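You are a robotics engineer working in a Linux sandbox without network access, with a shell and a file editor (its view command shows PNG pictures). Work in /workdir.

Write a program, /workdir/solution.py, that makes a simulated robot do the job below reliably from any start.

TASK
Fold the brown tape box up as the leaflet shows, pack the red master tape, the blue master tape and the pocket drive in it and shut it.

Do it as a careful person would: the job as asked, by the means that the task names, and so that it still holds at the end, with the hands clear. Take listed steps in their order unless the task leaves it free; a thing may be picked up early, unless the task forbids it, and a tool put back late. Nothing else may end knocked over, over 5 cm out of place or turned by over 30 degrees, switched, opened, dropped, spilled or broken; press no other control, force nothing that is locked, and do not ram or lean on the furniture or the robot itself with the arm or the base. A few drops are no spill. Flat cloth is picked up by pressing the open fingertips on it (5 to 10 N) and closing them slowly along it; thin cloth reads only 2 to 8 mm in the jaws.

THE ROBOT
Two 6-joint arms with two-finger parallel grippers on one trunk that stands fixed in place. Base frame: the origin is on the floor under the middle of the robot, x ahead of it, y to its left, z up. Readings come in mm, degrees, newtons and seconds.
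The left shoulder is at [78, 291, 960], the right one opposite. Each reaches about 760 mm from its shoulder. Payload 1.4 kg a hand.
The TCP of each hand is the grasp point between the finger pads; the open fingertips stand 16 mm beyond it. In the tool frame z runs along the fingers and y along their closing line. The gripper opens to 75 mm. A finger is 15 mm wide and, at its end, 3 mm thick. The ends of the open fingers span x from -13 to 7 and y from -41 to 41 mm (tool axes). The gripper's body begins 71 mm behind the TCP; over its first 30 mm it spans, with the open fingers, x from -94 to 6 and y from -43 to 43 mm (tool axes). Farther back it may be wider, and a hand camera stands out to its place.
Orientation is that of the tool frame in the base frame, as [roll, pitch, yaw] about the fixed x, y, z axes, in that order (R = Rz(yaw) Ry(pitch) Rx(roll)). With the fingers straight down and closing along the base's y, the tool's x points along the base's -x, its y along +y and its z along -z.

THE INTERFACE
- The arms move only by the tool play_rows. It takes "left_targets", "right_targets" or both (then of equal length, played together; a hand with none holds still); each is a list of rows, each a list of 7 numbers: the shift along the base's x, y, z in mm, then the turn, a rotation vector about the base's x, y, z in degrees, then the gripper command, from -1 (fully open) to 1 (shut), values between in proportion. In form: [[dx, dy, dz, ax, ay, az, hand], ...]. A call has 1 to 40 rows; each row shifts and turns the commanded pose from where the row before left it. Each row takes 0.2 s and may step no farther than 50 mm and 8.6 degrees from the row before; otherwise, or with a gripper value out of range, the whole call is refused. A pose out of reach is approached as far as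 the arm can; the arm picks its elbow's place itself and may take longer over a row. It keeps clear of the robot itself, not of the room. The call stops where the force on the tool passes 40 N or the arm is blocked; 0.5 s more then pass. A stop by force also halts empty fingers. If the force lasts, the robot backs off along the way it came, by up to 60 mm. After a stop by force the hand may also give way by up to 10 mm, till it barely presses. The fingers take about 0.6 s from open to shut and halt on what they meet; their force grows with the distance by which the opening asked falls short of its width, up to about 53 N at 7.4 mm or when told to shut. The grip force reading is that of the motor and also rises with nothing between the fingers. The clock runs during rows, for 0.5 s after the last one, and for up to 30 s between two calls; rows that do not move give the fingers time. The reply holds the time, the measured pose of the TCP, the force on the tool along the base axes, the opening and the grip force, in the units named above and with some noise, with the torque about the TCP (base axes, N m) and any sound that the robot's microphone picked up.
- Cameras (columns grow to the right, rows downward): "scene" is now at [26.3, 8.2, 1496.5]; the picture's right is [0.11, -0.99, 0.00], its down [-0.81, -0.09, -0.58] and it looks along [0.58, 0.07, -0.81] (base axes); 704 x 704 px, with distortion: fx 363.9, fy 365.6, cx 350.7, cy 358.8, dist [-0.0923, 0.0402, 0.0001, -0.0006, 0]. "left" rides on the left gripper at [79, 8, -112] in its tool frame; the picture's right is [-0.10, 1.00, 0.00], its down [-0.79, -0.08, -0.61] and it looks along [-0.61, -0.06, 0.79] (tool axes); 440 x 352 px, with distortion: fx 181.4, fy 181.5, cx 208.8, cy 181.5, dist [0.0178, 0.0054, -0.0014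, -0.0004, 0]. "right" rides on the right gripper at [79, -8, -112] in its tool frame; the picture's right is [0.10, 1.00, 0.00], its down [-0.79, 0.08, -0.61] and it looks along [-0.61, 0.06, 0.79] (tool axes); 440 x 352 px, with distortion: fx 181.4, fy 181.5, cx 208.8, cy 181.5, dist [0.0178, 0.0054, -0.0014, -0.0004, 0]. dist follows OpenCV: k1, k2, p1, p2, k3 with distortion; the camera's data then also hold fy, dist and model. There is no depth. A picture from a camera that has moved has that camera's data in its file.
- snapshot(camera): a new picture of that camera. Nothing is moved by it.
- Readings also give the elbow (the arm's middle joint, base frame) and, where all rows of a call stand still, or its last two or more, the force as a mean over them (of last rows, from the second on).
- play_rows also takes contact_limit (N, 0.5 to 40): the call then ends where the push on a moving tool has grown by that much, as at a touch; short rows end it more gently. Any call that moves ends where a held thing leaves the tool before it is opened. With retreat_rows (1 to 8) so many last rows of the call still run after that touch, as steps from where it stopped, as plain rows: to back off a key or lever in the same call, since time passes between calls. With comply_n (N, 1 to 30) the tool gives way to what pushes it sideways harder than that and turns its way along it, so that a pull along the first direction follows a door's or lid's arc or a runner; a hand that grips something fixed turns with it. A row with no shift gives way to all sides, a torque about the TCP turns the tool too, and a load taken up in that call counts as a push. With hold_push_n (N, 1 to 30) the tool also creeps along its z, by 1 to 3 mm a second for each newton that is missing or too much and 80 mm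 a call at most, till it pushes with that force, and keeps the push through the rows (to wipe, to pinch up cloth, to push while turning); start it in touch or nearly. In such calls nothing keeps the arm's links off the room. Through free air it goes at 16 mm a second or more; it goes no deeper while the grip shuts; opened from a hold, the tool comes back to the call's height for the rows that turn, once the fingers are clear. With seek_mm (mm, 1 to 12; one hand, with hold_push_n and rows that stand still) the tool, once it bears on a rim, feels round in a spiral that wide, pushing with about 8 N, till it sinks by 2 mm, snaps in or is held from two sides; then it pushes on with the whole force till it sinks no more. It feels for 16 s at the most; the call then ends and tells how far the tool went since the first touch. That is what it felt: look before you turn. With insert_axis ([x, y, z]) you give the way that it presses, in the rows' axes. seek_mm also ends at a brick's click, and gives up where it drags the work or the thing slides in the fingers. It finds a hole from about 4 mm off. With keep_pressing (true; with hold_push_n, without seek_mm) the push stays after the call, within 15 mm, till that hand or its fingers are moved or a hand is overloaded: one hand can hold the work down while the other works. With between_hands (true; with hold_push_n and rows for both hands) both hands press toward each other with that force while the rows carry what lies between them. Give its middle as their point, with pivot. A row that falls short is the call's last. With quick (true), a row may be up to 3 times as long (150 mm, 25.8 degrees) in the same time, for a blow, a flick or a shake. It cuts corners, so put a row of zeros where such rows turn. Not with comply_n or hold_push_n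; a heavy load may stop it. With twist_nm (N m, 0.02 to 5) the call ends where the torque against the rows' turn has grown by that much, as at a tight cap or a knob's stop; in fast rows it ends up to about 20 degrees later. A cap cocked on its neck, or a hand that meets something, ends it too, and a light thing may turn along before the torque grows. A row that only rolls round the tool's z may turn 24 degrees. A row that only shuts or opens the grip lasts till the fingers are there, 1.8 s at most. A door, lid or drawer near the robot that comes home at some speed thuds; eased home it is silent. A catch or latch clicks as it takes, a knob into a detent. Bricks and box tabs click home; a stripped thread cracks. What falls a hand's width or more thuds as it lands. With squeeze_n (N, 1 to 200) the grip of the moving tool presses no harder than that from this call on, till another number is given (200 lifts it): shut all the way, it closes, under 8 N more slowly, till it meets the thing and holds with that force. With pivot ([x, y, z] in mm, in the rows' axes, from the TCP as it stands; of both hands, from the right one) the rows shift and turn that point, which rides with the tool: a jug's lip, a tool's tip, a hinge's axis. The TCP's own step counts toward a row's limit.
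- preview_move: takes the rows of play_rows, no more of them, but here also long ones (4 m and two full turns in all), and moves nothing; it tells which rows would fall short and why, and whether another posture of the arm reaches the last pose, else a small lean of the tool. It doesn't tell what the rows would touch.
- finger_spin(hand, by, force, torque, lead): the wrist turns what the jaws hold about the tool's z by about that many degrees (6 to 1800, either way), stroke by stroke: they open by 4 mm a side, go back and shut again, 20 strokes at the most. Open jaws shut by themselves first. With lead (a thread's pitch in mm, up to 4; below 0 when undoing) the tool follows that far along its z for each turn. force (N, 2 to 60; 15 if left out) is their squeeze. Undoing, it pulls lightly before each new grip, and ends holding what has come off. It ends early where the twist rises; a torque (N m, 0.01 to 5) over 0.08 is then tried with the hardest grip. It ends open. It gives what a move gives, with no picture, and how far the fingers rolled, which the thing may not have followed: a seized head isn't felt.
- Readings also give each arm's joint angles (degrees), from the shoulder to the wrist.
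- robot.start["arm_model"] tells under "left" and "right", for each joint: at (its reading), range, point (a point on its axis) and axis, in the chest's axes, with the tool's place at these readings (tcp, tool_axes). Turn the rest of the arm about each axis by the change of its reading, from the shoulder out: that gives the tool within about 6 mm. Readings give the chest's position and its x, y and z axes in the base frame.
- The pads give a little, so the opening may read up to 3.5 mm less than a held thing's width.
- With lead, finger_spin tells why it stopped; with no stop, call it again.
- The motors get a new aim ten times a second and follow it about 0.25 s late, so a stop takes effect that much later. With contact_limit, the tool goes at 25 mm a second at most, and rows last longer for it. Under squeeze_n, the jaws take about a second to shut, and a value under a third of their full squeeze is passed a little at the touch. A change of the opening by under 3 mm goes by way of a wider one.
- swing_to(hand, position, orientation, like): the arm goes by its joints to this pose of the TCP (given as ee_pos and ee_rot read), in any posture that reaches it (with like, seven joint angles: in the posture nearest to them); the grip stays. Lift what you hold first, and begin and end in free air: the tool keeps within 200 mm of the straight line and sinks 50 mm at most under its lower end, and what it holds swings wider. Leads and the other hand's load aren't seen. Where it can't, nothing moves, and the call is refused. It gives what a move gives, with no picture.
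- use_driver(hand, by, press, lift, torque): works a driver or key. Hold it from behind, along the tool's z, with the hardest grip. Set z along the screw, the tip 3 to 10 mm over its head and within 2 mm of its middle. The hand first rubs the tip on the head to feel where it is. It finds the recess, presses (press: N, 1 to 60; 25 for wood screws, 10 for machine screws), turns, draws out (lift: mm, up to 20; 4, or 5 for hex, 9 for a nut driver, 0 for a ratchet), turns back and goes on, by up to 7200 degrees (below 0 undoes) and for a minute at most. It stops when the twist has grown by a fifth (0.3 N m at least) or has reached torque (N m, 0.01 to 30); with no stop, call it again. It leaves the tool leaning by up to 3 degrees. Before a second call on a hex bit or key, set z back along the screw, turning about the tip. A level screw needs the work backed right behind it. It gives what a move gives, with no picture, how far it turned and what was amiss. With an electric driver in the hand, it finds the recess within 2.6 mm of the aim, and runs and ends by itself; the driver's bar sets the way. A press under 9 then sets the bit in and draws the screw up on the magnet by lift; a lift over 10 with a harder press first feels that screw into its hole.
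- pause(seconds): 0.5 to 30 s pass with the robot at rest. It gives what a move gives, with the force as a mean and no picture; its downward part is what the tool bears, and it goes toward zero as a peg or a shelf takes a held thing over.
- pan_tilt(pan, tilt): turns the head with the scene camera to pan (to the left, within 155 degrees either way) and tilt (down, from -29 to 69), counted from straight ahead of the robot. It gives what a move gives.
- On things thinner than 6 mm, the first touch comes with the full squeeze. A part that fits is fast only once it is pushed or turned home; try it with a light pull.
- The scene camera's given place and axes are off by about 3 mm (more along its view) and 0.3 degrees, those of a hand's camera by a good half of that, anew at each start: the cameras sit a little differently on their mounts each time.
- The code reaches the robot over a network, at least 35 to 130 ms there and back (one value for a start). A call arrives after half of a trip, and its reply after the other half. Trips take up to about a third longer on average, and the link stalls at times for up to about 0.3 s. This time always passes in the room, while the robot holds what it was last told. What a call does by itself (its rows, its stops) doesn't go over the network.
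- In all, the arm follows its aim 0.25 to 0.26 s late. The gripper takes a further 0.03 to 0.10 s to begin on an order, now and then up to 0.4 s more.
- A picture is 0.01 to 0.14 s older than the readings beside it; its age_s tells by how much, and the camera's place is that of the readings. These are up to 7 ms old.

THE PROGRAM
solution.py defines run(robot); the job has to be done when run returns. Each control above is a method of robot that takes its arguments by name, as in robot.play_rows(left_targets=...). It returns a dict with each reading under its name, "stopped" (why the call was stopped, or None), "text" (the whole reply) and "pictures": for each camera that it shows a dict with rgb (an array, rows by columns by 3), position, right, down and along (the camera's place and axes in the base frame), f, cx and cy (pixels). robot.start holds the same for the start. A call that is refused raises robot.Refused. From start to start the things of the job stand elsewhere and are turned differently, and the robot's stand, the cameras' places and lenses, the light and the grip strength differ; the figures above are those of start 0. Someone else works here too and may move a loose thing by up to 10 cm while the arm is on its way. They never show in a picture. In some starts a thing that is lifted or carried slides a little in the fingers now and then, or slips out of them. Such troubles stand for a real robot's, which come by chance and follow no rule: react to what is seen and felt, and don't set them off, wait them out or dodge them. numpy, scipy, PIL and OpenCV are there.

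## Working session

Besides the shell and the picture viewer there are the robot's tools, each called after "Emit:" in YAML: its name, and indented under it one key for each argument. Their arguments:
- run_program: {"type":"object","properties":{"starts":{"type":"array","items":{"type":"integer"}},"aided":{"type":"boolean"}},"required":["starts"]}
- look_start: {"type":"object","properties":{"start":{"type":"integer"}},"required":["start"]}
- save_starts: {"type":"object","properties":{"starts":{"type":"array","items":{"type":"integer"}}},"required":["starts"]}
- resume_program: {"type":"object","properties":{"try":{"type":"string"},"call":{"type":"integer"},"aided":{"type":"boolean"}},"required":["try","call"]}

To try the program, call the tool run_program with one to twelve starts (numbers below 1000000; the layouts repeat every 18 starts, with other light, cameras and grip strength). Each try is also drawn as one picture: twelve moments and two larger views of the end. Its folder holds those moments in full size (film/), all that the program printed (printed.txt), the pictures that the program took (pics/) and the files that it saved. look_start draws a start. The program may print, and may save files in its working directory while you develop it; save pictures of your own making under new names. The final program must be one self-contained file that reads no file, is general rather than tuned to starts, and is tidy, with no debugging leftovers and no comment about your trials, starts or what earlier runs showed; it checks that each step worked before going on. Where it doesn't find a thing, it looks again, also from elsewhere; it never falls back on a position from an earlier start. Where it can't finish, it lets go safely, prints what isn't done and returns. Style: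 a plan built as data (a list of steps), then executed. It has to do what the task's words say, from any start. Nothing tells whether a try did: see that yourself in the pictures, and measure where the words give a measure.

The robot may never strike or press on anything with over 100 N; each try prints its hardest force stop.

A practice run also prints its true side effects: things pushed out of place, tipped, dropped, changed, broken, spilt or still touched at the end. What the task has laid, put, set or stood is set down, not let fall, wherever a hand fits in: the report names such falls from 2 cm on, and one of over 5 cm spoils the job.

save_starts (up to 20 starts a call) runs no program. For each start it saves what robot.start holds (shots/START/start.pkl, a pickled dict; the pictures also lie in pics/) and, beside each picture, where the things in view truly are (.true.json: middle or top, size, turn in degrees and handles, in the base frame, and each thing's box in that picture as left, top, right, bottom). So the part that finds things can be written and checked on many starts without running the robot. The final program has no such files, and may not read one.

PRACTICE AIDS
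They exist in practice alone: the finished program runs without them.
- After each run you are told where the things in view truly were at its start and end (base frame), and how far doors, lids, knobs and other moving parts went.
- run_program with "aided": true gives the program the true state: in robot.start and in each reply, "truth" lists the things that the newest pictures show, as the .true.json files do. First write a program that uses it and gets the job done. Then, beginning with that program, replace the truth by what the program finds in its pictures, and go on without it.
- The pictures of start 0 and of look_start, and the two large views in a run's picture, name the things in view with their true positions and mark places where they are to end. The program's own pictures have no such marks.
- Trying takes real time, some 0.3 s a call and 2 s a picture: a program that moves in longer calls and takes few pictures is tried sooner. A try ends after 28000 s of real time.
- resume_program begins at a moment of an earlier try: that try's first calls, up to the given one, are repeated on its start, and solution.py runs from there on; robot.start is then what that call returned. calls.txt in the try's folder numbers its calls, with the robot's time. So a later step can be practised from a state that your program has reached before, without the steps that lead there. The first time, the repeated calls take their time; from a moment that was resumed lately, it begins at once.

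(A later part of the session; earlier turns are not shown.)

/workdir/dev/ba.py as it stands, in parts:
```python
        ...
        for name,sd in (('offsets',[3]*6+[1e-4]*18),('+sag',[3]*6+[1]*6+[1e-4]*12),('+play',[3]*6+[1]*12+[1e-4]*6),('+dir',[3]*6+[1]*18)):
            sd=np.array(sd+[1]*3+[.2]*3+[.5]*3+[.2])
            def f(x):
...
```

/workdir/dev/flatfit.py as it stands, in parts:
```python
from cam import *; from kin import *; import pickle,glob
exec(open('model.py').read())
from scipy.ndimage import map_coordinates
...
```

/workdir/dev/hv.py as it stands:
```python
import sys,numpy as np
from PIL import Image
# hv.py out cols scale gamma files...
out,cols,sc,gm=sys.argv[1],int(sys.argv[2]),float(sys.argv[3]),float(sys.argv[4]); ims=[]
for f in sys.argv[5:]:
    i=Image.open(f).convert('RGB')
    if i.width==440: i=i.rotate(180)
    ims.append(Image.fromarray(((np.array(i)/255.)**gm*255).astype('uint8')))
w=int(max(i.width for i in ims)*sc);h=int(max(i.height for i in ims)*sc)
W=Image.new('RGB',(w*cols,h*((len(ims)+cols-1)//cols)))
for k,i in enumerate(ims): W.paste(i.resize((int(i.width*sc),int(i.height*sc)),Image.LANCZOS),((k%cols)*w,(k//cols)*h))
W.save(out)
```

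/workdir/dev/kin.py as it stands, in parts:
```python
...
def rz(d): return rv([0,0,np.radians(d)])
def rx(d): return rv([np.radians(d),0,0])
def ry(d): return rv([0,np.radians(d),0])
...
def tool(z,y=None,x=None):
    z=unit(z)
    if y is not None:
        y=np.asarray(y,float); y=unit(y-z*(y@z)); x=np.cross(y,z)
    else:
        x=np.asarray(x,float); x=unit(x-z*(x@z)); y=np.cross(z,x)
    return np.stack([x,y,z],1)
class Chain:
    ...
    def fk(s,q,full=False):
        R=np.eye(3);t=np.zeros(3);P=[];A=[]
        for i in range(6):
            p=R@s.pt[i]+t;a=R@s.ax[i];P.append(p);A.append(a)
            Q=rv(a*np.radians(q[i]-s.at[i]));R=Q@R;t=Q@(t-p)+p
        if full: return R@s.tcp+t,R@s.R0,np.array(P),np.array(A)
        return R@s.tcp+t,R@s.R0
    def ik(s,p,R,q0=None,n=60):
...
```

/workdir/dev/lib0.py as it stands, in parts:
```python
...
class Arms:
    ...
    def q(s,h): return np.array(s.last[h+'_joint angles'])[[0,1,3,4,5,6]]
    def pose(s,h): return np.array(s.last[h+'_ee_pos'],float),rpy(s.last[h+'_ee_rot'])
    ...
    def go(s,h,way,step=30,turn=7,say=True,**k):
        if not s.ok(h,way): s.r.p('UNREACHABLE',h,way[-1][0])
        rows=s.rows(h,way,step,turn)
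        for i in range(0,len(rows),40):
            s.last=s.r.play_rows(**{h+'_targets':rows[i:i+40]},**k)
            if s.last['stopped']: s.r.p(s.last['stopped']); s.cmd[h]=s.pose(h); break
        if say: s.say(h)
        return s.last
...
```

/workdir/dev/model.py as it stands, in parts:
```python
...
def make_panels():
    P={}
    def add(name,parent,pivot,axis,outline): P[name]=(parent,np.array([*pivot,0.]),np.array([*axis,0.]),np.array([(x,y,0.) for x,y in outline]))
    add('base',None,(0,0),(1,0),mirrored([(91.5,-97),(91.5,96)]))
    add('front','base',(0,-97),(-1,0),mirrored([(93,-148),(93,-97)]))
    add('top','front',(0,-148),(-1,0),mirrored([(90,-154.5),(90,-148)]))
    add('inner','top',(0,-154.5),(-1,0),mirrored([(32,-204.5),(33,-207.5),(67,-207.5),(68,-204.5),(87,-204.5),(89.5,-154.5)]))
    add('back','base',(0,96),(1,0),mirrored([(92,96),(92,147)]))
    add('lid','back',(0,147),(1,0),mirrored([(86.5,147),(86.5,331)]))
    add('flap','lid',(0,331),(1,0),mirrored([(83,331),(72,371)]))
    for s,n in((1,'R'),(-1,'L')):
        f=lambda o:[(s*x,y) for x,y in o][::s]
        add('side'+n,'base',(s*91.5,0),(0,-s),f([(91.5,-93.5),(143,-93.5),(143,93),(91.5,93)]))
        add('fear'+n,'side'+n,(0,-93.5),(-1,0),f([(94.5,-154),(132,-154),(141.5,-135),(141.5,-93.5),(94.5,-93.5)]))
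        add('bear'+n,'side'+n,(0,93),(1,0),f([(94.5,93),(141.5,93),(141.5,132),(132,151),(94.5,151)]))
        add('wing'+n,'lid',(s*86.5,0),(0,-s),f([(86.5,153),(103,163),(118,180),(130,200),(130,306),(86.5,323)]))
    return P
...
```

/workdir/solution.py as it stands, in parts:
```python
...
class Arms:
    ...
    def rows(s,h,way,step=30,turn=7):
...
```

```bash
cd /workdir/dev; sed -i 's/sd=np.array(sd+\[1\]\*3+\[.2\]\*3+\[.5\]\*3+\[.2\])/sd=np.array(sd+[1]*3+[.2]*3+[20]*3+[.2])/' ba.py
python3 - <<'E'
s=open('model.py').read()
s=s.replace("[(86.5,153),(103,163),(118,180),(130,200),(130,306),(86.5,323)]","[(86.5,151),(104,160),(119,178),(130,199),(130,306),(86.5,323)]")
s=s.replace("(132,-154),(141.5,-135)","(131.5,-154),(141.5,-134)").replace("(141.5,93),(141.5,132),(132,151)","(141.1,93),(141.1,131.5),(131.3,151)").replace("(83,331),(72,371)","(82,331),(71,371)").replace("(86.5,147),(86.5,331)","(87.5,147),(87.5,331)")
open('model.py','w').write(s)
E
python3 ba.py
```

```text
fk check 0.5889687612412997
left offsets cost 93 tip rms [1.92 1.63 1.03] 
   off [0.65 0.19 1.42 3.15 0.61 2.11] sag [ 0.  0.  0.  0. -0.  0.] 
   play [-0.  0.  0.  0.  0.  0.] dir [-0. -0.  0. -0. -0. -0.] 
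   cam [-0.75  1.56 -5.76 -0.15  0.11  0.08] base [25.15  2.69 -2.58  0.63]
left +sag cost 73 tip rms [1.41 1.51 1.08] 
   off [0.04 0.14 0.42 2.73 0.65 1.93] sag [-0.    0.03  0.23  0.31  0.47  0.12] 
   play [-0.  0.  0. -0.  0.  0.] dir [-0. -0.  0. -0. -0. -0.] 
   cam [-0.34 -0.37 -2.8  -0.02  0.15  0.09] base [22.38  0.57  2.74  0.24]
left +play cost 66 tip rms [1.37 1.54 1.05] 
   off [-0.01  0.2   0.23  2.85  0.73  2.  ] sag [-0.    0.02  0.22  0.51 -0.65  0.01] 
   play [ 0.    0.02  0.03 -0.09  0.21  0.2 ] dir [-0. -0.  0. -0. -0. -0.] 
   cam [-0.38 -0.11 -3.39 -0.    0.15  0.14] base [21.7   0.28  1.77  0.19]
left +dir cost 56 tip rms [1.14 1.49 1.01] 
   off [ 0.14 -0.12  0.19  2.96  0.75  2.18] sag [ 0.    0.05  0.22  0.3  -0.93  0.01] 
   play [ 0.   -0.01  0.02 -0.07  0.2   0.23] dir [-0.06  0.02  0.08 -0.02 -0.05 -0.07] 
   cam [-0.35 -0.24 -3.01 -0.08  0.14  0.13] base [21.69  1.17  1.16  0.16]
g range [ 0.    5.49  3.64 -0.7  -0.21 -0.02] [ 0.   10.39  5.47  0.93  0.34  0.02]
fk check 0.8246993605387137
right offsets cost 90 tip rms [1.03 1.01 1.16] 
   off [0.25 0.54 0.7  1.51 0.1  1.35] sag [-0.  0.  0.  0. -0.  0.] 
   play [0. 0. 0. 0. 0. 0.] dir [-0. -0.  0. -0.  0. -0.] 
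   cam [ 1.32  1.63 -4.21 -0.24 -0.08 -0.2 ] base [12.49 -0.42  0.22 -0.38]
right +sag cost 62 tip rms [0.83 0.75 1.04] 
   off [-0.15 -0.11 -0.79  1.62  0.16  1.13] sag [0.   0.03 0.25 0.72 0.95 0.13] 
   play [-0. -0. -0.  0.  0.  0.] dir [-0. -0.  0. -0. -0. -0.] 
   cam [ 0.67  0.18 -0.    0.06 -0.09 -0.16] base [ 8.91  0.38  2.08 -0.16]
right +play cost 52 tip rms [0.75 0.73 0.95] 
   off [-0.12  0.22 -1.02  1.58  0.26  1.15] sag [ 0.    0.01  0.28  0.7  -0.17  0.01] 
   play [-0.    0.02 -0.11  0.03  0.24  0.28] dir [-0. -0.  0. -0.  0. -0.] 
   cam [ 0.33 -0.06 -0.12  0.06 -0.05 -0.08] base [ 8.37  0.1   2.75 -0.14]
right +dir cost 35 tip rms [0.8  0.68 0.85] 
   off [-0.15  0.44 -1.36  1.57  0.28  1.17] sag [ 0.    0.01  0.33  0.6  -0.1  -0.  ] 
   play [-0.    0.05 -0.14  0.    0.23 -0.1 ] dir [-0.08 -0.06  0.   -0.03 -0.06 -0.07] 
   cam [ 0.22  0.24 -0.38  0.11 -0.02 -0.04] base [ 7.89 -0.27  3.24 -0.08]
g range [ 0.    6.29  4.54 -0.03 -0.18 -0.01] [ 0.   12.23  5.59  0.93  0.43  0.01]
bearL0:0.2(112) bearL1:-0.2(62) bearL2:-0.1(143) bearR1:-0.1(60) bearR2:-0.4(24) bearR3:0.0(104) bearR4:-0.3(14) fearL1:-0.1(180) fearL2:-0.1(81) fearL3:-0.0(117) fearR0:0.0(82) fearR1:0.0(40) fearR2:-0.1(73) flap0:-0.0(12) flap1:0.2(60) flap2:-0.1(37) front3:0.9(17) inner1:0.0(67) inner3:0.0(30) inner4:-0.2(146) inner6:-0.0(190) inner7:0.0(39) inner9:0.1(80) inner11:-0.5(89) lid0:-0.2(18) lid1:-1.8(7) lid2:0.8(12) sideL0:0.3(31) sideL1:0.0(941) sideR0:1.3(17) sideR1:0.0(487) wingL0:-0.0(38) wingL1:0.1(215) wingL2:-0.1(68) wingL3:0.3(83) wingL4:0.2(49) wingR0:0.1(42) wingR1:0.0(77) wingR2:-0.4(64) wingR3:0.1(142) wingR4:0.9(36)
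```

```bash
cd /workdir/dev; cat > lib1.py <<'E'
CAL={'left':dict(off=[0.04,0.14,0.42,2.73,0.65,1.93],sag=[0,0.03,0.23,0.31,0.47,0.12],base=[22.4,.6,2.7]),
     'right':dict(off=[-0.15,-0.11,-0.79,1.62,0.16,1.13],sag=[0,0.03,0.25,0.72,0.95,0.13],base=[8.9,.4,2.1])}
def grav(ch,q):
    t,R,P,A=ch.fk(q,True)
    com=[(P[1]+P[2])/2,(P[2]+P[3])/2,P[4],t+R@[-40,0,-100]];m=[1.2,.9,.7,.9];first=[1,2,3,5]
    return np.array([sum(A[j]@np.cross(c-P[j],[0,0,-9.81e-3*mm]) for c,mm,f in zip(com,m,first) if f>=j) for j in range(6)])
class Exp(Arms):
    def __init__(s,robot,model=None):
        if model and 'arm_model' not in robot.start: robot.start['arm_model']=model
        super().__init__(robot); s.truth={}; s.see(robot.start); s.frame()
    def see(s,o):
        for t in o.get('truth') or []: s.truth[t['name'].replace('brown tape box','').strip()]=t
    def frame(s):
        b=s.truth['']; s.c=np.array([*b['centre'][:2],750.]); s.B=rz(b['yaw'])
    def fwd(s,h,p,R):
        ch=s.ch[h];q,e=ch.ik(p,R,s.q(h));c=CAL[h]
        p0,R0=ch.fk(q);p1,R1=ch.fk(q+c['off']+c['sag']*grav(ch,q));return p+p1-p0+c['base'],R1@R0.T@R
    def inv(s,h,p,R):
        a,A=p,R
        for _ in range(3):
            b,B=s.fwd(h,a,A);a=a+p-b;A=R@B.T@A
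        return a,A
    def tip(s,h,pt=(0,0,16)):
        p,R=s.fwd(h,*s.pose(h));return s.B.T@(p+R@pt-s.c)
    def way(s,h,way,pt):
        W=[]
        for w in way:
            R=s.B@w[1];a,A=s.inv(h,s.c+s.B@np.array(w[0],float)-R@pt,R);W.append((a,A,None if len(w)<3 else 1-2*w[2]/75))
        return W
    def to(s,h,way,pt=(0,0,16),**k):
        s.go(h,s.way(h,way,pt),say=False,**k);s.see(s.last);L=s.last
        s.r.p(h[0],'cmd',np.array(way[-1][0],float),'tip',s.tip(h,pt),'F',s.B.T@L[h+'_contact_force'],'w',L[h+'_grip_width'],s.angles(),[l for l in L['text'].split('\n') if not l.startswith(('left','right','time','chest','head'))] or '')
    def angles(s):
        b=s.truth[''];d=s.B.T@(np.array(b['centre'])-s.c)
        return 'box%s/%d/%d '%(d.round().astype(int),b['yaw'],b['tilt'])+' '.join('%s=%.0f'%(''.join(w[0] for w in k.split()),t['now']) for k,t in s.truth.items() if abs(t.get('now',0))>.7)
    def snap(s,c): s.see(s.r.snapshot(camera=c))
D=tool([0,0,-1],[0,1,0])
E
cat > e4.py <<'E'
def main(robot):
    A=Exp(robot)
    park={'left':[250,380,1000],'right':[250,-380,1000]}
    for h in park: A.go(h,[(park[h],D)],say=False)
    A.snap('scene')
    # side views of the left gripper
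    for Rl,w in ((tool([0,-1,-.1],x=[-1,0,0]),0),(tool([0,-1,-.1],x=[0,0,1]),40)):
        A.to('left',[([0,30,110],Rl,w)])
        A.to('right',[([30,-60,200],rz(90)@ry(15)@D,75)]); A.snap('right'); A.snap('left')
    A.go('right',[(park['right'],D)],say=False)
    Rh=rx(-30)@D
    A.to('left',[([30,70,60],Rh,0),([30,70,-15],Rh,0)])
    Rl=rz(90)@D; pt=(0,-37.5,16)
    if (Rl@pt)[0]<0: pt=(0,37.5,16)
    Rl=ry(5)@Rl
    A.to('right',[([152,-40,60],Rl,75),([152,-40,10],Rl)],pt)
    for p in ([152,-40,2],[152,-40,-3],[146,-40,-3],[140,-40,-3],[134,-40,-3]): A.to('right',[(p,Rl)],pt)
    A.snap('right')
    for a in (5,10,20,30,45,60,75,90):
        r=42;a=np.radians(a);A.to('right',[([91.5+r*np.cos(a),-40,r*np.sin(a)],Rl)],pt)
    A.snap('right');A.snap('scene')
    A.to('right',[([125,-40,45],Rl),([125,-40,80],Rl)],pt)
    A.r.pause(seconds=3);A.snap('scene');A.r.p(A.angles())
E
cat kin.py lib0.py lib1.py e4.py > ../solution.py
```

```text
(no output)
```

Emit:
run_program:
  starts: [14]
  aided: true

```text
start 14: the program ran to its end; ended at 44 s after 33 calls; force stops 0; side effects: tape box is still touched; picture: runs/005_start14/film.png
truly, at the start (base frame, mm): brown tape box middle [331.0, 69.0, 751.0], turned 7.0 degrees; master tape middle [359.0, -167.0, 760.0], turned -66.0 degrees; brown tape box inside top [331.0, 70.0, 753.0], turned 7.0 degrees; master tape middle [283.0, -289.0, 758.0], turned 136.0 degrees; pocket drive middle [508.0, -250.0, 760.0], turned 91.0 degrees; brown tape box left side middle [215.0, 54.0, 751.0], turned to -0.0 degrees (shut 90.0, open 0.0); brown tape box front wall middle [347.0, -53.0, 751.0], turned to -0.0 degrees (shut 90.0, open 0.0); brown tape box left front ear middle [231.0, -68.0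, 751.0], turned to -0.0 degrees (shut 90.0, open 0.0); brown tape box back wall middle [316.0, 190.0, 751.0], turned to 0.0 degrees (shut 90.0, open 0.0); brown tape box left back ear middle [200.0, 175.0, 751.0], turned to 0.0 degrees (shut 90.0, open 0.0); brown tape box wall top middle [350.0, -81.0, 751.0], turned to -0.0 degrees (shut 90.0, open 0.0); brown tape box right side middle [448.0, 83.0, 751.0], turned to -0.0 degrees (shut 90.0, open 0.0); brown tape box inner wall middle [354.0, -110.0, 751.0], turned to 0.0 degrees (shut 90.0, open 0.0); brown tape box right front ear middle [463.0, -38.0, 751.0], turned to -0.0 degrees (shut 90.0, open 0.0); brown tape box right back ear middle [432.0, 204.0, 751.0], turned to 0.0 degrees (shut 90.0, open 0.0); brown tape box lid middle [302.0, 306.0, 751.0], turned to 0.0 degrees (shut 90.0, open 0.0)
truly, at the end (base frame, mm): brown tape box middle [331.0, 67.0, 751.0], turned 7.0 degrees; master tape middle [359.0, -168.0, 760.0], turned -66.0 degrees; brown tape box inside top [331.0, 69.0, 753.0], turned 7.0 degrees; master tape middle [283.0, -289.0, 758.0], turned 136.0 degrees; pocket drive middle [508.0, -250.0, 760.0], turned 91.0 degrees; brown tape box back wall middle [317.0, 189.0, 751.0], turned to 0.1 degrees (shut 90.0, open 0.0); brown tape box right back ear middle [433.0, 202.0, 752.0], turned to 0.2 degrees (shut 90.0, open 0.0); brown tape box wall top middle [350.0, -83.0, 752.0], turned to -0.0 degrees (shut 90.0, open 0.0); brown tape box front wall middle [346.0, -54.0, 752.0], turned to -0.0 degrees (shut 90.0, open 0.0); brown tape box inner wall middle [353.0, -111.0, 752.0], turned to -0.0 degrees (shut 90.0, open 0.0); brown tape box right side middle [448.0, 81.0, 752.0], turned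 to 0.1 degrees (shut 90.0, open 0.0); brown tape box right front ear middle [462.0, -40.0, 752.0], turned to -0.0 degrees (shut 90.0, open 0.0); brown tape box left back ear middle [200.0, 174.0, 752.0], turned to 0.1 degrees (shut 90.0, open 0.0); brown tape box lid middle [302.0, 305.0, 752.0], turned to -0.1 degrees (shut 90.0, open 0.0); brown tape box left side middle [215.0, 53.0, 752.0], turned to 0.1 degrees (shut 90.0, open 0.0); brown tape box right lid wing middle [408.0, 321.0, 752.0], turned to 0.0 degrees (shut 90.0, open 0.0)
truly, parts that move: brown tape box left side turns from 90 (shut) to 0 (open) degrees: -0 at the start, -0 to 0.1 on the way, 0.1 at the end; brown tape box front wall turns from 90 (shut) to 0 (open) degrees: -0 at the start, -0 to -0 on the way, -0 at the end; brown tape box left front ear turns from 90 (shut) to 0 (open) degrees: -0 at the start, -0 to -0 on the way, -0 at the end; brown tape box back wall turns from 90 (shut) to 0 (open) degrees: 0 at the start, 0 to 0.1 on the way, 0.1 at the end; brown tape box left back ear turns from 90 (shut) to 0 (open) degrees: 0 at the start, 0 to 0.1 on the way, 0.1 at the end; brown tape box wall top turns from 90 (shut) to 0 (open) degrees: -0 at the start, -0 to -0 on the way, -0 at the end; brown tape box right side turns from 90 (shut) to 0 (open) degrees: -0 at the start, -0 to 0.1 on the way, 0.1 at the end; brown tape box inner wall turns from 90 (shut) to 0 (open) degrees: 0 at the start, 0 to 0 on the way, -0 at the end
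```

```bash
cd /workdir; R=$(ls -d runs/* | tail -1); cat $R/log.txt; F=($(ls $R/pics/*.png | grep -v 000_)); python3 dev/hv.py pics/a.png 3 1.3 0.6 $(ls $R/pics/*.png | grep -v 000_ | grep -v scene)
```

```text
#4 l cmd [  0.  30. 110.] tip [  5.4  29.7 109.4] F [0.4 0.9 0.2] w 0.0 box[0 0 1]/7/0  
#4 UNREACHABLE right [364.2  26.  968.3]
#5 r cmd [ 30. -60. 200.] tip [ -17.4 -166.7  212.1] F [-1.5 -1.8 -1.8] w 75.0 box[0 0 1]/7/0  
#7 UNREACHABLE left [303.6 114.1 864.3]
#8 l cmd [  0.  30. 110.] tip [  2.6  31.2 110. ] F [0.8 0.4 0.5] w 39.9 box[0 0 1]/7/0  
#8 UNREACHABLE right [364.2  26.  968.3]
#9 r cmd [ 30. -60. 200.] tip [ -17.5 -166.3  212.2] F [-0.9 -1.4  0.4] w 75.0 box[0 0 1]/7/0  
#11 UNREACHABLE right [250, -380, 1000]
#12 UNREACHABLE left [349.2 144.8 751.7]
#13 l cmd [ 30.  70. -15.] tip [32.9 70.1  3.2] F [-2.8  5.4 16.5] w 0.0 box[ 0 -1  1]/7/0  
#13 UNREACHABLE right [448.5  51.  778.2]
#14 r cmd [152. -40.  10.] tip [ 101.3 -165.6   17.9] F [1.2 0.2 0.3] w 75.0 box[ 0 -1  1]/7/0  
#14 UNREACHABLE right [448.4  50.9 770.1]
#15 r cmd [152. -40.   2.] tip [ 100.3 -165.6    9.7] F [ 0.2 -0.8 -0.2] w 75.0 box[ 0 -1  1]/7/0  
#15 UNREACHABLE right [448.4  50.9 765. ]
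#16 r cmd [152. -40.  -3.] tip [  99.4 -166.2    4.6] F [-2.3 -1.5  0.2] w 75.0 box[ 0 -1  1]/7/0  
#16 UNREACHABLE right [442.5  50.3 765.3]
#17 r cmd [146. -40.  -3.] tip [  97.1 -166.6    1.9] F [2.7 1.  0.9] w 75.0 box[ 1 -1  1]/7/0  
#17 UNREACHABLE right [436.5  49.7 765.5]
#18 r cmd [140. -40.  -3.] tip [  92.6 -165.3    2.1] F [ 3.3  1.8 -0.9] w 75.0 box[ 1 -1  1]/7/0  
#18 UNREACHABLE right [430.6  49.1 765.8]
#19 r cmd [134. -40.  -3.] tip [  89.5 -165.3    2.3] F [ 5.1  1.6 -1.3] w 75.0 box[ 0 -1  1]/7/0  
#20 UNREACHABLE right [430.   49.1 772.6]
#21 r cmd [133.3 -40.    3.7] tip [  84.7 -167.9    6.5] F [ 1.3  0.  -0.8] w 75.0 box[ 0 -1  1]/7/0  
#21 UNREACHABLE right [429.6  49.1 776.3]
#22 r cmd [132.9 -40.    7.3] tip [  80.4 -167.7    8.9] F [ 0.7 -0.1 -0.5] w 75.0 box[ 0 -1  1]/7/0  
#22 UNREACHABLE right [427.7  48.9 783.6]
#23 r cmd [131.  -40.   14.4] tip [  79.9 -167.8   17.8] F [-1.  -1.1 -0.2] w 75.0 box[ 0 -1  1]/7/0  
#23 UNREACHABLE right [424.7  48.7 790.5]
#24 r cmd [127.9 -40.   21. ] tip [  77.9 -167.5   25.4] F [ 2.   0.2 -0.3] w 75.0 box[ 0 -1  1]/7/0  
#24 UNREACHABLE right [418.1  48.1 799.7]
#25 r cmd [121.2 -40.   29.7] tip [  71.2 -167.    34.6] F [ 2.2 -0.2  0.1] w 75.0 box[ 0 -1  1]/7/0  
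#26 r cmd [112.5 -40.   36.4] tip [  61.1 -167.9   41. ] F [1.1 1.4 0.7] w 75.0 box[ 0 -2  1]/7/0  
#27 r cmd [102.4 -40.   40.6] tip [  51.3 -167.5   45.2] F [ 2.   0.7 -0.2] w 75.0 box[ 0 -2  1]/7/0  
#28 r cmd [ 91.5 -40.   42. ] tip [  40.7 -167.1   46.9] F [ 0.7  0.5 -1.1] w 75.0 box[ 0 -2  1]/7/0  
#30 UNREACHABLE right [422.   48.6 850.3]
#31 r cmd [125. -40.  80.] tip [  70.2 -166.3   82.5] F [-0.2 -0.5 -1. ] w 75.0 box[ 0 -2  1]/7/0  
#33 box[ 0 -2  1]/7/0 
```

View /workdir/pics/a.png

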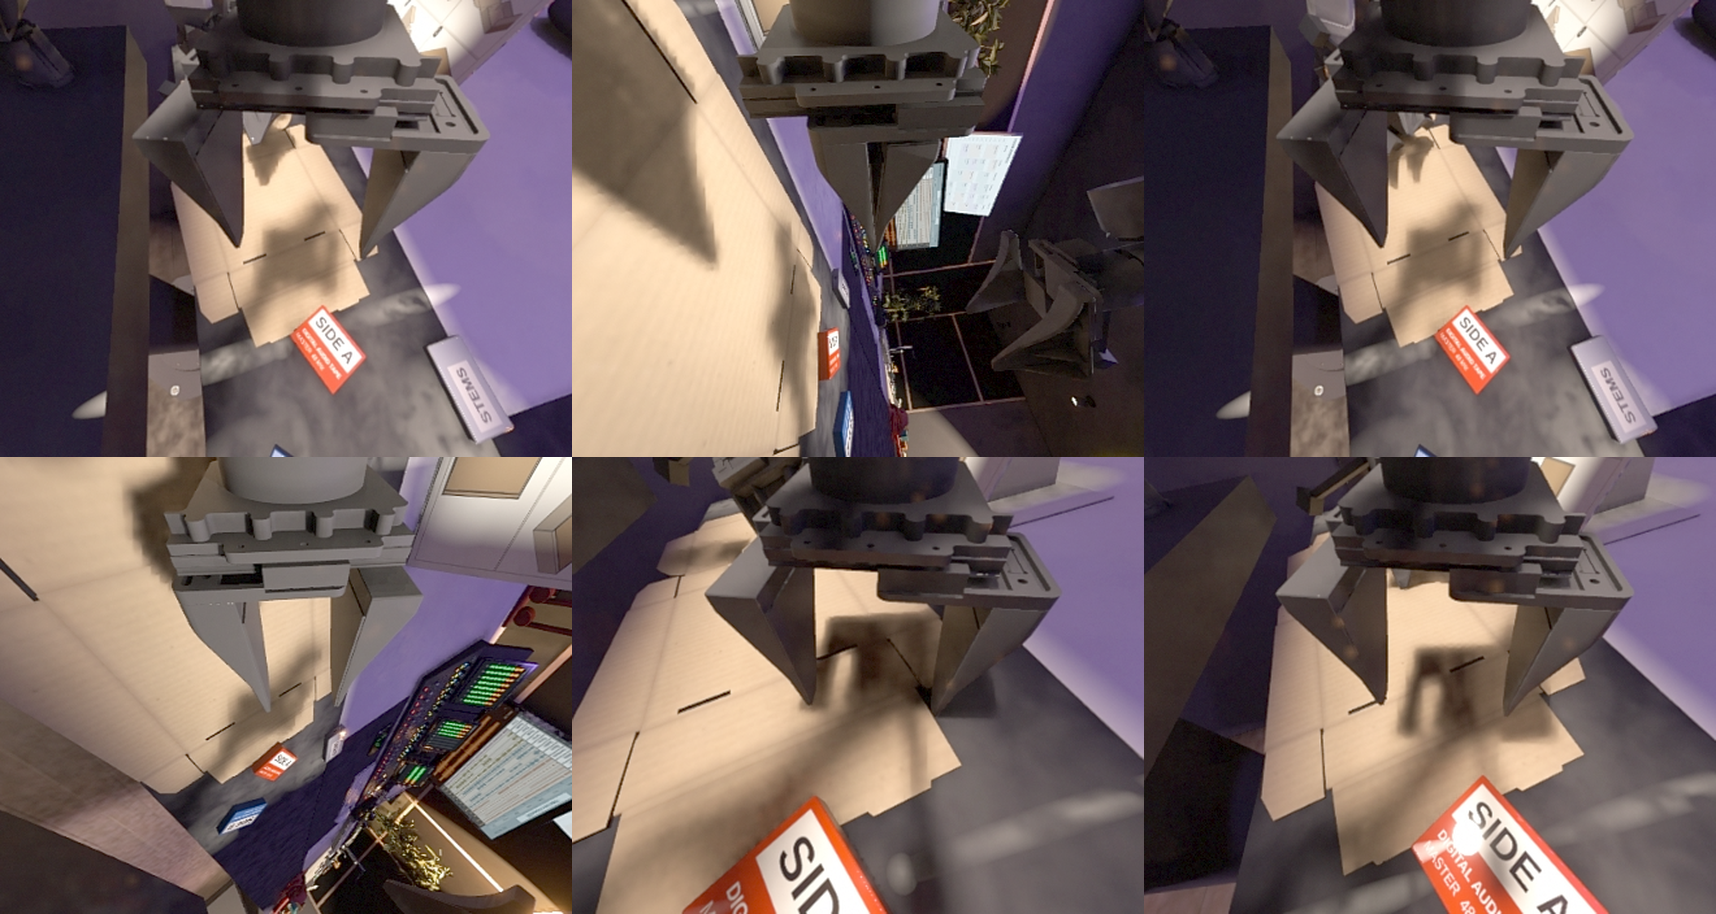

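```bash
cd /workdir/dev; cat > core.py <<'E'
import numpy as np
import cv2
from scipy.spatial.transform import Rotation
from scipy.ndimage import map_coordinates

X, Y, Z = np.eye(3)
HANDS = ("left", "right")


def vec(*values):
    return np.array(values, float)


def unit(v):
    v = np.asarray(v, float)
    return v / (np.linalg.norm(v) + 1e-12)


def turn(rotvec):
    """Rotation matrix of a rotation vector in degrees."""
    return cv2.Rodrigues(np.radians(np.asarray(rotvec, float)))[0]


def turn_of(matrix):
    """Rotation vector, in degrees, of a rotation matrix."""
    return Rotation.from_matrix(matrix).as_rotvec(degrees=True)


def rx(a):
    return turn(X * a)


def ry(a):
    return turn(Y * a)


def rz(a):
    return turn(Z * a)


def sind(a):
    return np.sin(np.radians(a))


def cosd(a):
    return np.cos(np.radians(a))


def atan2d(y, x):
    return np.degrees(np.arctan2(y, x))


def wrap(a, period=360.0):
    return (a + period / 2) % period - period / 2


DOWN = np.diag([-1.0, 1.0, -1.0])


# ---------------------------------------------------------------- arm kinematics

SHOULDER_OUT, UPPER_ARM, FOREARM, ELBOW_BEND, WRIST = 20.0, 264.0, 252.2, 13.76, 74.0
TCP_FROM_WRIST = vec(44.4, 0, 166.0)
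JOINT_LOW = vec(-100, -60, 24, -84.5, 6, -114.5)
JOINT_HIGH = vec(100, 112, 168, 84.5, 174, 114.5)


def side_of(hand):
    return 1.0 if hand == "left" else -1.0


def shoulder(hand):
    return vec(60, 300 * side_of(hand), 960)


def forward(hand, q):
    """TCP, tool axes, and a point and the axis of each joint."""
    s = side_of(hand)
    plane = rz(-s * q[0])
    p2 = shoulder(hand) + plane @ X * SHOULDER_OUT
    along = lambda a: plane @ vec(sind(a), 0, cosd(a))
    p3 = p2 + UPPER_ARM * along(q[1])
    p4 = p3 + FOREARM * along(q[1] + q[2] - ELBOW_BEND)
    pitch = q[1] + q[2] + q[3]
    p5 = p4 + WRIST * along(pitch)
    wrist = plane @ ry(pitch)
    R = wrist @ rx(s * (90 - q[4])) @ rz(-s * q[5])
    axes = [-s * Z, plane @ Y, plane @ Y, plane @ Y, -s * wrist @ X, -s * R @ Z]
    return p5 + R @ TCP_FROM_WRIST, R, np.array([shoulder(hand), p2, p3, p4, p5, p5]), np.array(axes)


def inverse(hand, p, R):
    """Joint angles for a pose, and by how much (mm or degrees) the pose is beyond the limits."""
    s = side_of(hand)
    w = p - R @ TCP_FROM_WRIST - shoulder(hand)
    azimuth = atan2d(w[1], w[0])
    local = rz(-azimuth) @ R
    pitch = atan2d(local[0, 2], local[2, 2]) % 360
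    lean = -np.degrees(np.arcsin(np.clip(local[1, 2], -1, 1)))
    roll = atan2d(local[1, 0], local[1, 1])
    r = np.hypot(w[0], w[1]) - SHOULDER_OUT - WRIST * sind(pitch)
    h = w[2] - WRIST * cosd(pitch)
    d = np.hypot(r, h)
    bend = np.degrees(np.arccos(np.clip((d * d - UPPER_ARM ** 2 - FOREARM ** 2) / (2 * UPPER_ARM * FOREARM), -1, 1)))
    q2 = atan2d(r, h) - atan2d(FOREARM * sind(bend), UPPER_ARM + FOREARM * cosd(bend))
    q3 = bend + ELBOW_BEND
    q = vec(-s * azimuth, q2, q3, wrap(pitch - q2 - q3), 90 - s * lean, -s * roll)
    excess = max(np.max(JOINT_LOW - q), np.max(q - JOINT_HIGH)) + max(0.0, d - UPPER_ARM - FOREARM)
    return q, excess
E
python3 - <<'E'
from core import *; import pickle
np.set_printoptions(suppress=True,precision=2,linewidth=200)
L=pickle.load(open('../runs/004_start14/log.pkl','rb'))
S=[l[2] for l in L if l[0]!='snapshot']+[pickle.load(open(f'../shots/{s}/start.pkl','rb')) for s in range(18)]
for h in HANDS:
    E=[]
    for o in S:
        q=np.array(o[h+'_joint angles'])[[0,1,3,4,5,6]];p,R,P,A=forward(h,q);Rr=Rotation.from_euler('xyz',o[h+'_ee_rot'],degrees=True).as_matrix()
        E.append(np.r_[R.T@(p-o[h+'_ee_pos']),turn_of(R@Rr.T),inverse(h,p,R)[0]-q,forward(h,q+1e-3)[0]-p-np.radians(1e-3)*np.cross(A,p-P).sum(0)])
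    print(h,np.mean(E,0),'\n',np.std(E,0))
E
```

```text
left [ 0.44  0.06 -0.33 -0.01  0.01  0.01 -0.    0.   -0.   -0.    0.   -0.   -0.    0.    0.  ] 
 [0.17 0.2  0.21 0.04 0.05 0.04 0.   0.   0.   0.   0.   0.   0.   0.   0.  ]
right [ 0.42 -0.03 -0.28  0.01 -0.   -0.01  0.   -0.    0.   -0.    0.    0.   -0.   -0.    0.  ] 
 [0.21 0.19 0.24 0.05 0.06 0.04 0.   0.   0.   0.   0.   0.   0.   0.   0.  ]
```

```bash
cd /workdir/dev; sed -i 's/TCP_FROM_WRIST = vec(44.4, 0, 166.0)/TCP_FROM_WRIST = vec(44.0, 0, 166.3)/' core.py; cat >> core.py <<'E'


def nearest_joints(hand, p, R, point):
    """Joint angles that put a point of the tool at p; its orientation gives way at the limits."""
    q, excess = inverse(hand, p - R @ point, R)
    if excess <= 0:
        return q
    q = np.clip(q, JOINT_LOW, JOINT_HIGH)
    for _ in range(25):
        tcp, now, at, axes = forward(hand, q)
        here = tcp + now @ point
        error = np.r_[p - here, 0.25 * turn_of(R @ now.T)]
        J = np.vstack([np.radians(np.cross(axes, here - at)).T, 0.25 * axes.T])
        free = np.ones(6, bool)
        for _ in range(3):
            step = np.linalg.solve((J * free).T @ (J * free) + 0.02 * np.eye(6), (J * free).T @ error)
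            free &= ~(((q <= JOINT_LOW) & (step < 0)) | ((q >= JOINT_HIGH) & (step > 0)))
        step *= free * min(1.0, 10 / (np.abs(step).max() + 1e-9))
        q = np.clip(q + step, JOINT_LOW, JOINT_HIGH)
        if np.abs(step).max() < 0.02:
            break
    return q


def weight_torques(hand, q):
    """Torque of the arm's own weight, in N m, about its three pitch joints."""
    tcp, R, at, axes = forward(hand, q)
    centres = np.array([(at[1] + at[2]) / 2, (at[2] + at[3]) / 2, at[4], tcp + R @ vec(-40, 0, -100)])
    weights = 9.81e-3 * vec(1.2, 0.9, 0.7, 0.9)
    outward = np.cross(axes[1], Z)
    return vec(*[weights[j:] @ ((centres[j:] - at[j + 1]) @ outward) for j in range(3)])


def bent(hand, q, errors):
    """True joint angles for read ones; errors holds six offsets and three compliances."""
    sag = np.zeros(6)
    sag[1:4] = errors[6:9] * weight_torques(hand, q)
    return q + errors[:6] + sag


def true_pose(hand, q, errors):
    tcp, R, _, _ = forward(hand, bent(hand, q, errors))
    return tcp + errors[9:12], R


def joints_for(hand, p, R, point, errors):
    """Read joint angles at which a point of the tool is truly at p."""
    q = np.clip(inverse(hand, p - R @ point, R)[0], JOINT_LOW, JOINT_HIGH)
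    for _ in range(2):
        tcp, axes, _, _ = forward(hand, q)
        true_tcp, true_axes = true_pose(hand, q, errors)
        shift = true_tcp + true_axes @ point - tcp - axes @ point
        q = nearest_joints(hand, p - shift, axes @ true_axes.T @ R, point)
    return q
E
cat > rig0.py <<'E'
import pickle
np.set_printoptions(suppress=True,precision=1,linewidth=200)
class Rec:
    def __init__(s,r): s._r=r; s.start=r.start; s.Refused=r.Refused; s.log=[('start',{},{k:v for k,v in r.start.items() if k!='pictures'})]; s.f=open('log.txt','w'); s.truth={}; s.see(r.start)
    def see(s,o):
        for t in o.get('truth') or []: s.truth[t['name'].replace('brown tape box','').strip()]=t
    def __getattr__(s,n):
        def f(**k):
            o=getattr(s._r,n)(**k); s.log.append((n,k,{a:b for a,b in o.items() if a!='pictures'})); s.see(o); return o
        return f
    def p(s,*a): print('#%d'%(len(s.log)-1),*a,file=s.f,flush=True)
    def save(s): pickle.dump(s.log,open('log.pkl','wb'))
def run(robot):
    r=Rec(robot)
    try: main(r)
    finally: r.save()
TIP=vec(0,0,16)
CAL={'left':vec(0.04,0.14,0.42,2.73,0.65,1.93,0.03,0.23,0.31,22.4,.6,2.7),'right':vec(-0.15,-0.11,-0.79,1.62,0.16,1.13,0.03,0.25,0.72,8.9,.4,2.1)}
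PARK={'left':vec(250,380,1000),'right':vec(250,-380,1000)}
def aim(z,x=None,y=None):
    z=unit(z)
    if y is not None: x=np.cross(y,z)
    x=unit(np.asarray(x,float)-z*(np.asarray(x,float)@z)); return np.stack([x,np.cross(z,x),z],1)
class Exp:
    def __init__(s,robot):
        s.r=robot;s.last=robot.start;s.cq={h:s.q(h) for h in HANDS};s.w={h:min(75,s.last[h+'_grip_width']) for h in HANDS};s.frame()
    def frame(s):
        b=s.r.truth['']; s.c=vec(*b['centre'][:2],750.); s.B=rz(b['yaw'])
    def q(s,h): return np.array(s.last[h+'_joint angles'])[[0,1,3,4,5,6]]
    def tip(s,h,pt=TIP):
        p,R=true_pose(h,s.q(h),CAL[h]);return s.B.T@(p+R@pt-s.c)
    def path(s,h,way,pt,step,world=False,joint=False):
        q=s.cq[h];out=[];w=s.w[h]
        for W in way:
            p,R=true_pose(h,q,CAL[h]);p=p+R@pt
            p1,R1=(vec(*W[0]),W[1]) if world else (s.c+s.B@vec(*W[0]),s.B@W[1])
            if len(W)>2:w=W[2]
            a=turn_of(R1@R.T);n=int(max(1,np.ceil(np.linalg.norm(p1-p)/step),np.ceil(np.linalg.norm(a)/7)))
            q0=q;qe=joints_for(h,p1,R1,pt,CAL[h])
            for i in range(1,n+1):
                q=q0+(qe-q0)*i/n if joint else joints_for(h,p+(p1-p)*i/n,turn(a*i/n)@R,pt,CAL[h]);out.append((q,w))
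            pe,Re=true_pose(h,q,CAL[h]);e=np.linalg.norm(turn_of(Re@R1.T))
            if e>3 or np.linalg.norm(pe+Re@pt-p1)>2: s.r.p('relaxed',h,pe+Re@pt-p1,'%.0f deg'%e,q.round())
        return out
    def play(s,paths,**k):
        n=max(len(p) for p in paths.values());rows={h:[] for h in paths}
        for i in range(n):
            tq={h:p[min(i,len(p)-1)] for h,p in paths.items()};m=1
            for h,(q,w) in tq.items():
                a,A=forward(h,s.cq[h])[:2];b,B=forward(h,q)[:2];m=max(m,int(np.ceil(np.linalg.norm(b-a)/44)),int(np.ceil(np.linalg.norm(turn_of(B@A.T))/7.8)))
            for h,(q,w) in tq.items():
                P=[forward(h,s.cq[h]+(q-s.cq[h])*j/m)[:2] for j in range(m+1)]
                rows[h]+=[[*map(float,b-a),*map(float,turn_of(B@A.T)),float(1-2*w/75)] for (a,A),(b,B) in zip(P,P[1:])];s.cq[h]=q;s.w[h]=w
        for i in range(0,len(next(iter(rows.values()))),40):
            s.last=s.r.play_rows(**{h+'_targets':r[i:i+40] for h,r in rows.items()},**k)
            if s.last['stopped']:
                s.r.p('STOP',s.last['stopped'])
                for h in paths:s.cq[h]=s.q(h)
                break
    def to(s,h,way,pt=TIP,step=30,world=False,joint=False,say=True,**k):
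        s.play({h:s.path(h,way,vec(*pt),step,world,joint)},**k)
        if say:s.say(h,way[-1][0],pt)
    def say(s,h,c,pt=TIP):
        L=s.last;s.r.p(h[0],vec(*c),'tip',s.tip(h,vec(*pt)),'F',(s.B.T@L[h+'_contact_force']).round().astype(int),'w',L[h+'_grip_width'],s.angles(),[l for l in L['text'].split('\n') if not l.startswith(('left','right','time','chest','head'))] or '')
    def park(s,h):
        p,R=true_pose(h,s.q(h),CAL[h]);s.to(h,[(vec(p[0],p[1],max(p[2]+30,880)),R)],pt=(0,0,0),world=True,say=False);s.to(h,[(PARK[h],DOWN)],pt=(0,0,0),world=True,joint=True,say=False,step=45)
    def angles(s):
        b=s.r.truth[''];d=s.B.T@(np.array(b['centre'])-s.c)
        return 'box%s/%d/%d '%(d.round().astype(int),b['yaw'],b['tilt'])+' '.join('%s=%.0f'%(''.join(w[0] for w in k.split()),t['now']) for k,t in s.r.truth.items() if abs(t.get('now',0))>.7)
    def snap(s,c): return s.r.snapshot(camera=c)
E
cat > e4.py <<'E'
def main(robot):
    A=Exp(robot)
    for h in HANDS: A.park(h)
    A.snap('scene')
    for Rl,w in ((aim([0,-1,-.05],x=[-1,0,0]),0),(aim([0,-1,-.05],x=[0,0,1]),40)):
        A.to('left',[([0,30,80],Rl,w)],joint=True)
        A.to('right',[([60,50,170],rz(40)@DOWN,75)],joint=True); A.snap('right')
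    A.park('right')
    Rh=rx(-30)@DOWN
    A.to('left',[([30,70,60],Rh,0)],joint=True);A.to('left',[([30,70,-15],Rh,0)])
    Rl=rz(90)@DOWN; pt=(0,-37.5,16)
    if (Rl@pt)[0]<0: pt=(0,37.5,16)
    Rl=ry(5)@Rl
    A.to('right',[([152,-40,60],Rl,75)],pt,joint=True)
    for p in ([152,-40,10],[152,-40,2],[152,-40,-3],[146,-40,-3],[140,-40,-3],[134,-40,-3]): A.to('right',[(p,Rl)],pt)
    A.snap('right')
    for a in (5,10,20,30,45,60,75,90):
        r=42;a=np.radians(a);A.to('right',[([91.5+r*np.cos(a),-40,r*np.sin(a)],Rl)],pt)
    A.snap('right');A.snap('scene')
    A.to('right',[([125,-40,45],Rl),([125,-40,80],Rl)],pt)
    A.r.pause(seconds=3);A.snap('scene');A.r.p(A.angles())
E
cat core.py rig0.py e4.py > ../solution.py; cat > last.sh <<'E'
#!/bin/bash
cd /workdir; R=$(ls -d runs/* | tail -1); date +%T; cat $R/log.txt; tail -5 $R/printed.txt
python3 dev/hv.py pics/a.png ${1:-3} ${2:-1.2} 0.6 $(ls $R/pics/*.png | grep -v 000_ | grep -v scene) 2>/dev/null
E
chmod +x last.sh
```

```text
(no output)
```

Emit:
run_program:
  starts: [14]
  aided: true

```text
start 14: the program ran to its end; ended at 54 s after 36 calls; force stops 0; side effects: tape box is still touched; picture: runs/006_start14/film.png
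truly, at the start (base frame, mm): brown tape box middle [331.0, 69.0, 751.0], turned 7.0 degrees; master tape middle [359.0, -167.0, 760.0], turned -66.0 degrees; brown tape box inside top [331.0, 70.0, 753.0], turned 7.0 degrees; master tape middle [283.0, -289.0, 758.0], turned 136.0 degrees; pocket drive middle [508.0, -250.0, 760.0], turned 91.0 degrees; brown tape box left side middle [215.0, 54.0, 751.0], turned to -0.0 degrees (shut 90.0, open 0.0); brown tape box front wall middle [347.0, -53.0, 751.0], turned to -0.0 degrees (shut 90.0, open 0.0); brown tape box left front ear middle [231.0, -68.0, 751.0], turned to -0.0 degrees (shut 90.0, open 0.0); brown tape box back wall middle [316.0, 190.0, 751.0], turned to 0.0 degrees (shut 90.0, open 0.0); brown tape box left back ear middle [200.0, 175.0, 751.0], turned to 0.0 degrees (shut 90.0, open 0.0); brown tape box wall top middle [350.0, -81.0, 751.0], turned to -0.0 degrees (shut 90.0, open 0.0); brown tape box right side middle [448.0, 83.0, 751.0], turned to -0.0 degrees (shut 90.0, open 0.0); brown tape box inner wall middle [354.0, -110.0, 751.0], turned to 0.0 degrees (shut 90.0, open 0.0); brown tape box right front ear middle [463.0, -38.0, 751.0], turned to -0.0 degrees (shut 90.0, open 0.0); brown tape box right back ear middle [432.0, 204.0, 751.0], turned to 0.0 degrees (shut 90.0, open 0.0); brown tape box lid middle [302.0, 306.0, 751.0], turned to 0.0 degrees (shut 90.0, open 0.0)
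truly, at the end (base frame, mm): brown tape box middle [308.0, 64.0, 751.0], turned 8.0 degrees; master tape middle [347.0, -174.0, 760.0], turned -56.0 degrees; brown tape box inside top [308.0, 66.0, 753.0], turned 8.0 degrees; master tape middle [283.0, -289.0, 758.0], turned 136.0 degrees; pocket drive middle [508.0, -250.0, 760.0], turned 91.0 degrees; brown tape box back wall middle [290.0, 185.0, 751.0], turned to 0.1 degrees (shut 90.0, open 0.0); brown tape box right back ear middle [406.0, 202.0, 752.0], turned to 0.3 degrees (shut 90.0, open 0.0); brown tape box right side middle [424.0, 82.0, 752.0], turned to 0.2 degrees (shut 90.0, open 0.0); brown tape box right front ear middle [442.0, -39.0, 752.0], turned to -0.0 degrees (shut 90.0, open 0.0); brown tape box front wall middle [326.0, -56.0, 752.0], turned to -0.0 degrees (shut 90.0, open 0.0); brown tape box wall top middle [331.0, -85.0, 752.0], turned to -0.0 degrees (shut 90.0, open 0.0); brown tape box lid middle [273.0, 301.0, 752.0], turned to -0.1 degrees (shut 90.0, open 0.0); brown tape box right lid wing middle [379.0, 320.0, 752.0], turned to 0.1 degrees (shut 90.0, open 0.0); brown tape box left back ear middle [175.0, 168.0, 752.0], turned to 0.2 degrees (shut 90.0, open 0.0); brown tape box left side middle [193.0, 47.0, 752.0], turned to 0.1 degrees (shut 90.0, open 0.0); brown tape box inner wall middle [335.0, -113.0, 752.0], turned to -0.0 degrees (shut 90.0, open 0.0)
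truly, parts that move: brown tape box left side turns from 90 (shut) to 0 (open) degrees: -0 at the start, -0 to 0.1 on the way, 0.1 at the end; brown tape box front wall turns from 90 (shut) to 0 (open) degrees: -0 at the start, -0 to -0 on the way, -0 at the end; brown tape box left front ear turns from 90 (shut) to 0 (open) degrees: -0 at the start, -0 to -0 on the way, -0 at the end; brown tape box back wall turns from 90 (shut) to 0 (open) degrees: 0 at the start, 0 to 0.1 on the way, 0.1 at the end; brown tape box left back ear turns from 90 (shut) to 0 (open) degrees: 0 at the start, 0 to 0.3 on the way, 0.2 at the end; brown tape box wall top turns from 90 (shut) to 0 (open) degrees: -0 at the start, -0 to -0 on the way, -0 at the end; brown tape box right side turns from 90 (shut) to 0 (open) degrees: -0 at the start, -0 to 0.2 on the way, 0.2 at the end; brown tape box inner wall turns from 90 (shut) to 0 (open) degrees: 0 at the start, 0 to 0 on the way, -0 at the end
```

```bash
/workdir/dev/last.sh 2 1.6
```

```text
03:25:06
#6 l [ 0. 30. 80.] tip [ 3.7 29.6 80.1] F [0 0 1] w 0.0 box[0 0 1]/7/0  
#6 relaxed right [-0.1 -0.2 -0.3] 19 deg [53. 60. 24. 74. 90.  5.]
#7 r [ 60.  50. 170.] tip [ 60.1  51.4 169.8] F [1 2 0] w 75.0 box[0 0 1]/7/0  
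#8 relaxed left [-0.   0.1 -0. ] 8 deg [  4.  52. 145. -47.   7. 114.]
#9 l [ 0. 30. 80.] tip [10.2 30.2 96.2] F [2 0 8] w 39.7 box[-47  -1   2]/12/0  
#9 relaxed right [-0.1 -0.2 -0.3] 19 deg [53. 60. 24. 74. 90.  5.]
#10 r [ 60.  50. 170.] tip [ 59.5  51.8 170.2] F [-1  0  0] w 75.0 box[-48  -1   1]/12/0  
#11 relaxed right [-0.  -0.  -0.1] 4 deg [53. 56. 24. 74. 90.  5.]
#14 l [30. 70. 60.] tip [28.  70.4 58.3] F [-1  0  0] w 0.0 box[-24   2   1]/9/0  
#15 l [ 30.  70. -15.] tip [32.6 64.6  2.8] F [-1  4 10] w 0.0 box[-23   0   1]/9/0  
#15 relaxed right [-0.1 -0.1 -0.1] 7 deg [ 45.  73.  24.  78.  87. -55.]
#16 r [152. -40.  60.] tip [153.3 -41.2  62. ] F [-4 -3  0] w 75.0 box[-23  -1   1]/9/0  
#16 relaxed right [-0.  -0.1 -0.1] 6 deg [ 45.  78.  24.  74.  87. -54.]
#17 r [152. -40.  10.] tip [153.2 -38.6  12.5] F [ 2  2 -1] w 75.0 box[-23  -1   1]/9/0  
#17 relaxed right [-0.  -0.1 -0.1] 5 deg [ 45.  79.  24.  73.  87. -54.]
#18 r [152. -40.   2.] tip [151.1 -40.2   3.8] F [-4 -3  1] w 75.0 box[-23  -1   1]/9/0  
#18 relaxed right [-0.  -0.1 -0.1] 5 deg [ 45.  80.  24.  73.  87. -54.]
#19 r [152. -40.  -3.] tip [151.3 -38.8   3.3] F [-1 -1  2] w 75.0 box[-23  -1   1]/9/0  
#19 relaxed right [-0.  -0.1 -0.1] 4 deg [ 45.  80.  24.  74.  87. -54.]
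#20 r [146. -40.  -3.] tip [154.3 -36.5   9.1] F [-2 -2  2] w 74.9 box[-23  -1   1]/9/0  
#20 relaxed right [-0.  -0.1 -0.1] 3 deg [ 46.  80.  24.  75.  87. -53.]
#21 r [140. -40.  -3.] tip [147.9 -40.4   4. ] F [4 2 2] w 74.9 box[-23  -1   1]/9/0  
#22 r [134. -40.  -3.] tip [139.9 -40.8   2.4] F [-3 -3  2] w 75.0 box[-23  -1   1]/8/0  
#24 r [133.3 -40.    3.7] tip [135.9 -41.6   2. ] F [1 1 0] w 75.0 box[-23  -1   1]/8/0  
#25 r [132.9 -40.    7.3] tip [134.6 -42.7   3.4] F [ 1  0 -1] w 75.0 box[-23  -1   1]/8/0  
#26 r [131.  -40.   14.4] tip [131.5 -41.6   9.3] F [1 1 0] w 75.0 box[-23  -1   1]/8/0  
#27 r [127.9 -40.   21. ] tip [128.3 -43.1  19.6] F [-2 -2  1] w 75.0 box[-23  -1   1]/8/0  
#28 r [121.2 -40.   29.7] tip [121.3 -42.7  26.4] F [-4 -4  0] w 75.0 box[-23  -1   1]/8/0  
#29 r [112.5 -40.   36.4] tip [111.6 -41.5  33.4] F [1 0 1] w 75.0 box[-23  -1   1]/8/0  
#30 r [102.4 -40.   40.6] tip [103.4 -40.5  38.5] F [5 3 0] w 75.0 box[-23  -1   1]/8/0  
#31 r [ 91.5 -40.   42. ] tip [ 93.3 -41.3  39.1] F [3 1 1] w 75.0 box[-23  -1   1]/8/0  
#33 relaxed right [-0. -0. -0.] 4 deg [ 47.  70.  24.  84.  87. -52.]
#34 r [125. -40.  80.] tip [123.6 -41.5  71.7] F [-1 -1  0] w 75.0 box[-23  -1   1]/8/0  
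#36 box[-23  -2   1]/8/0 
```

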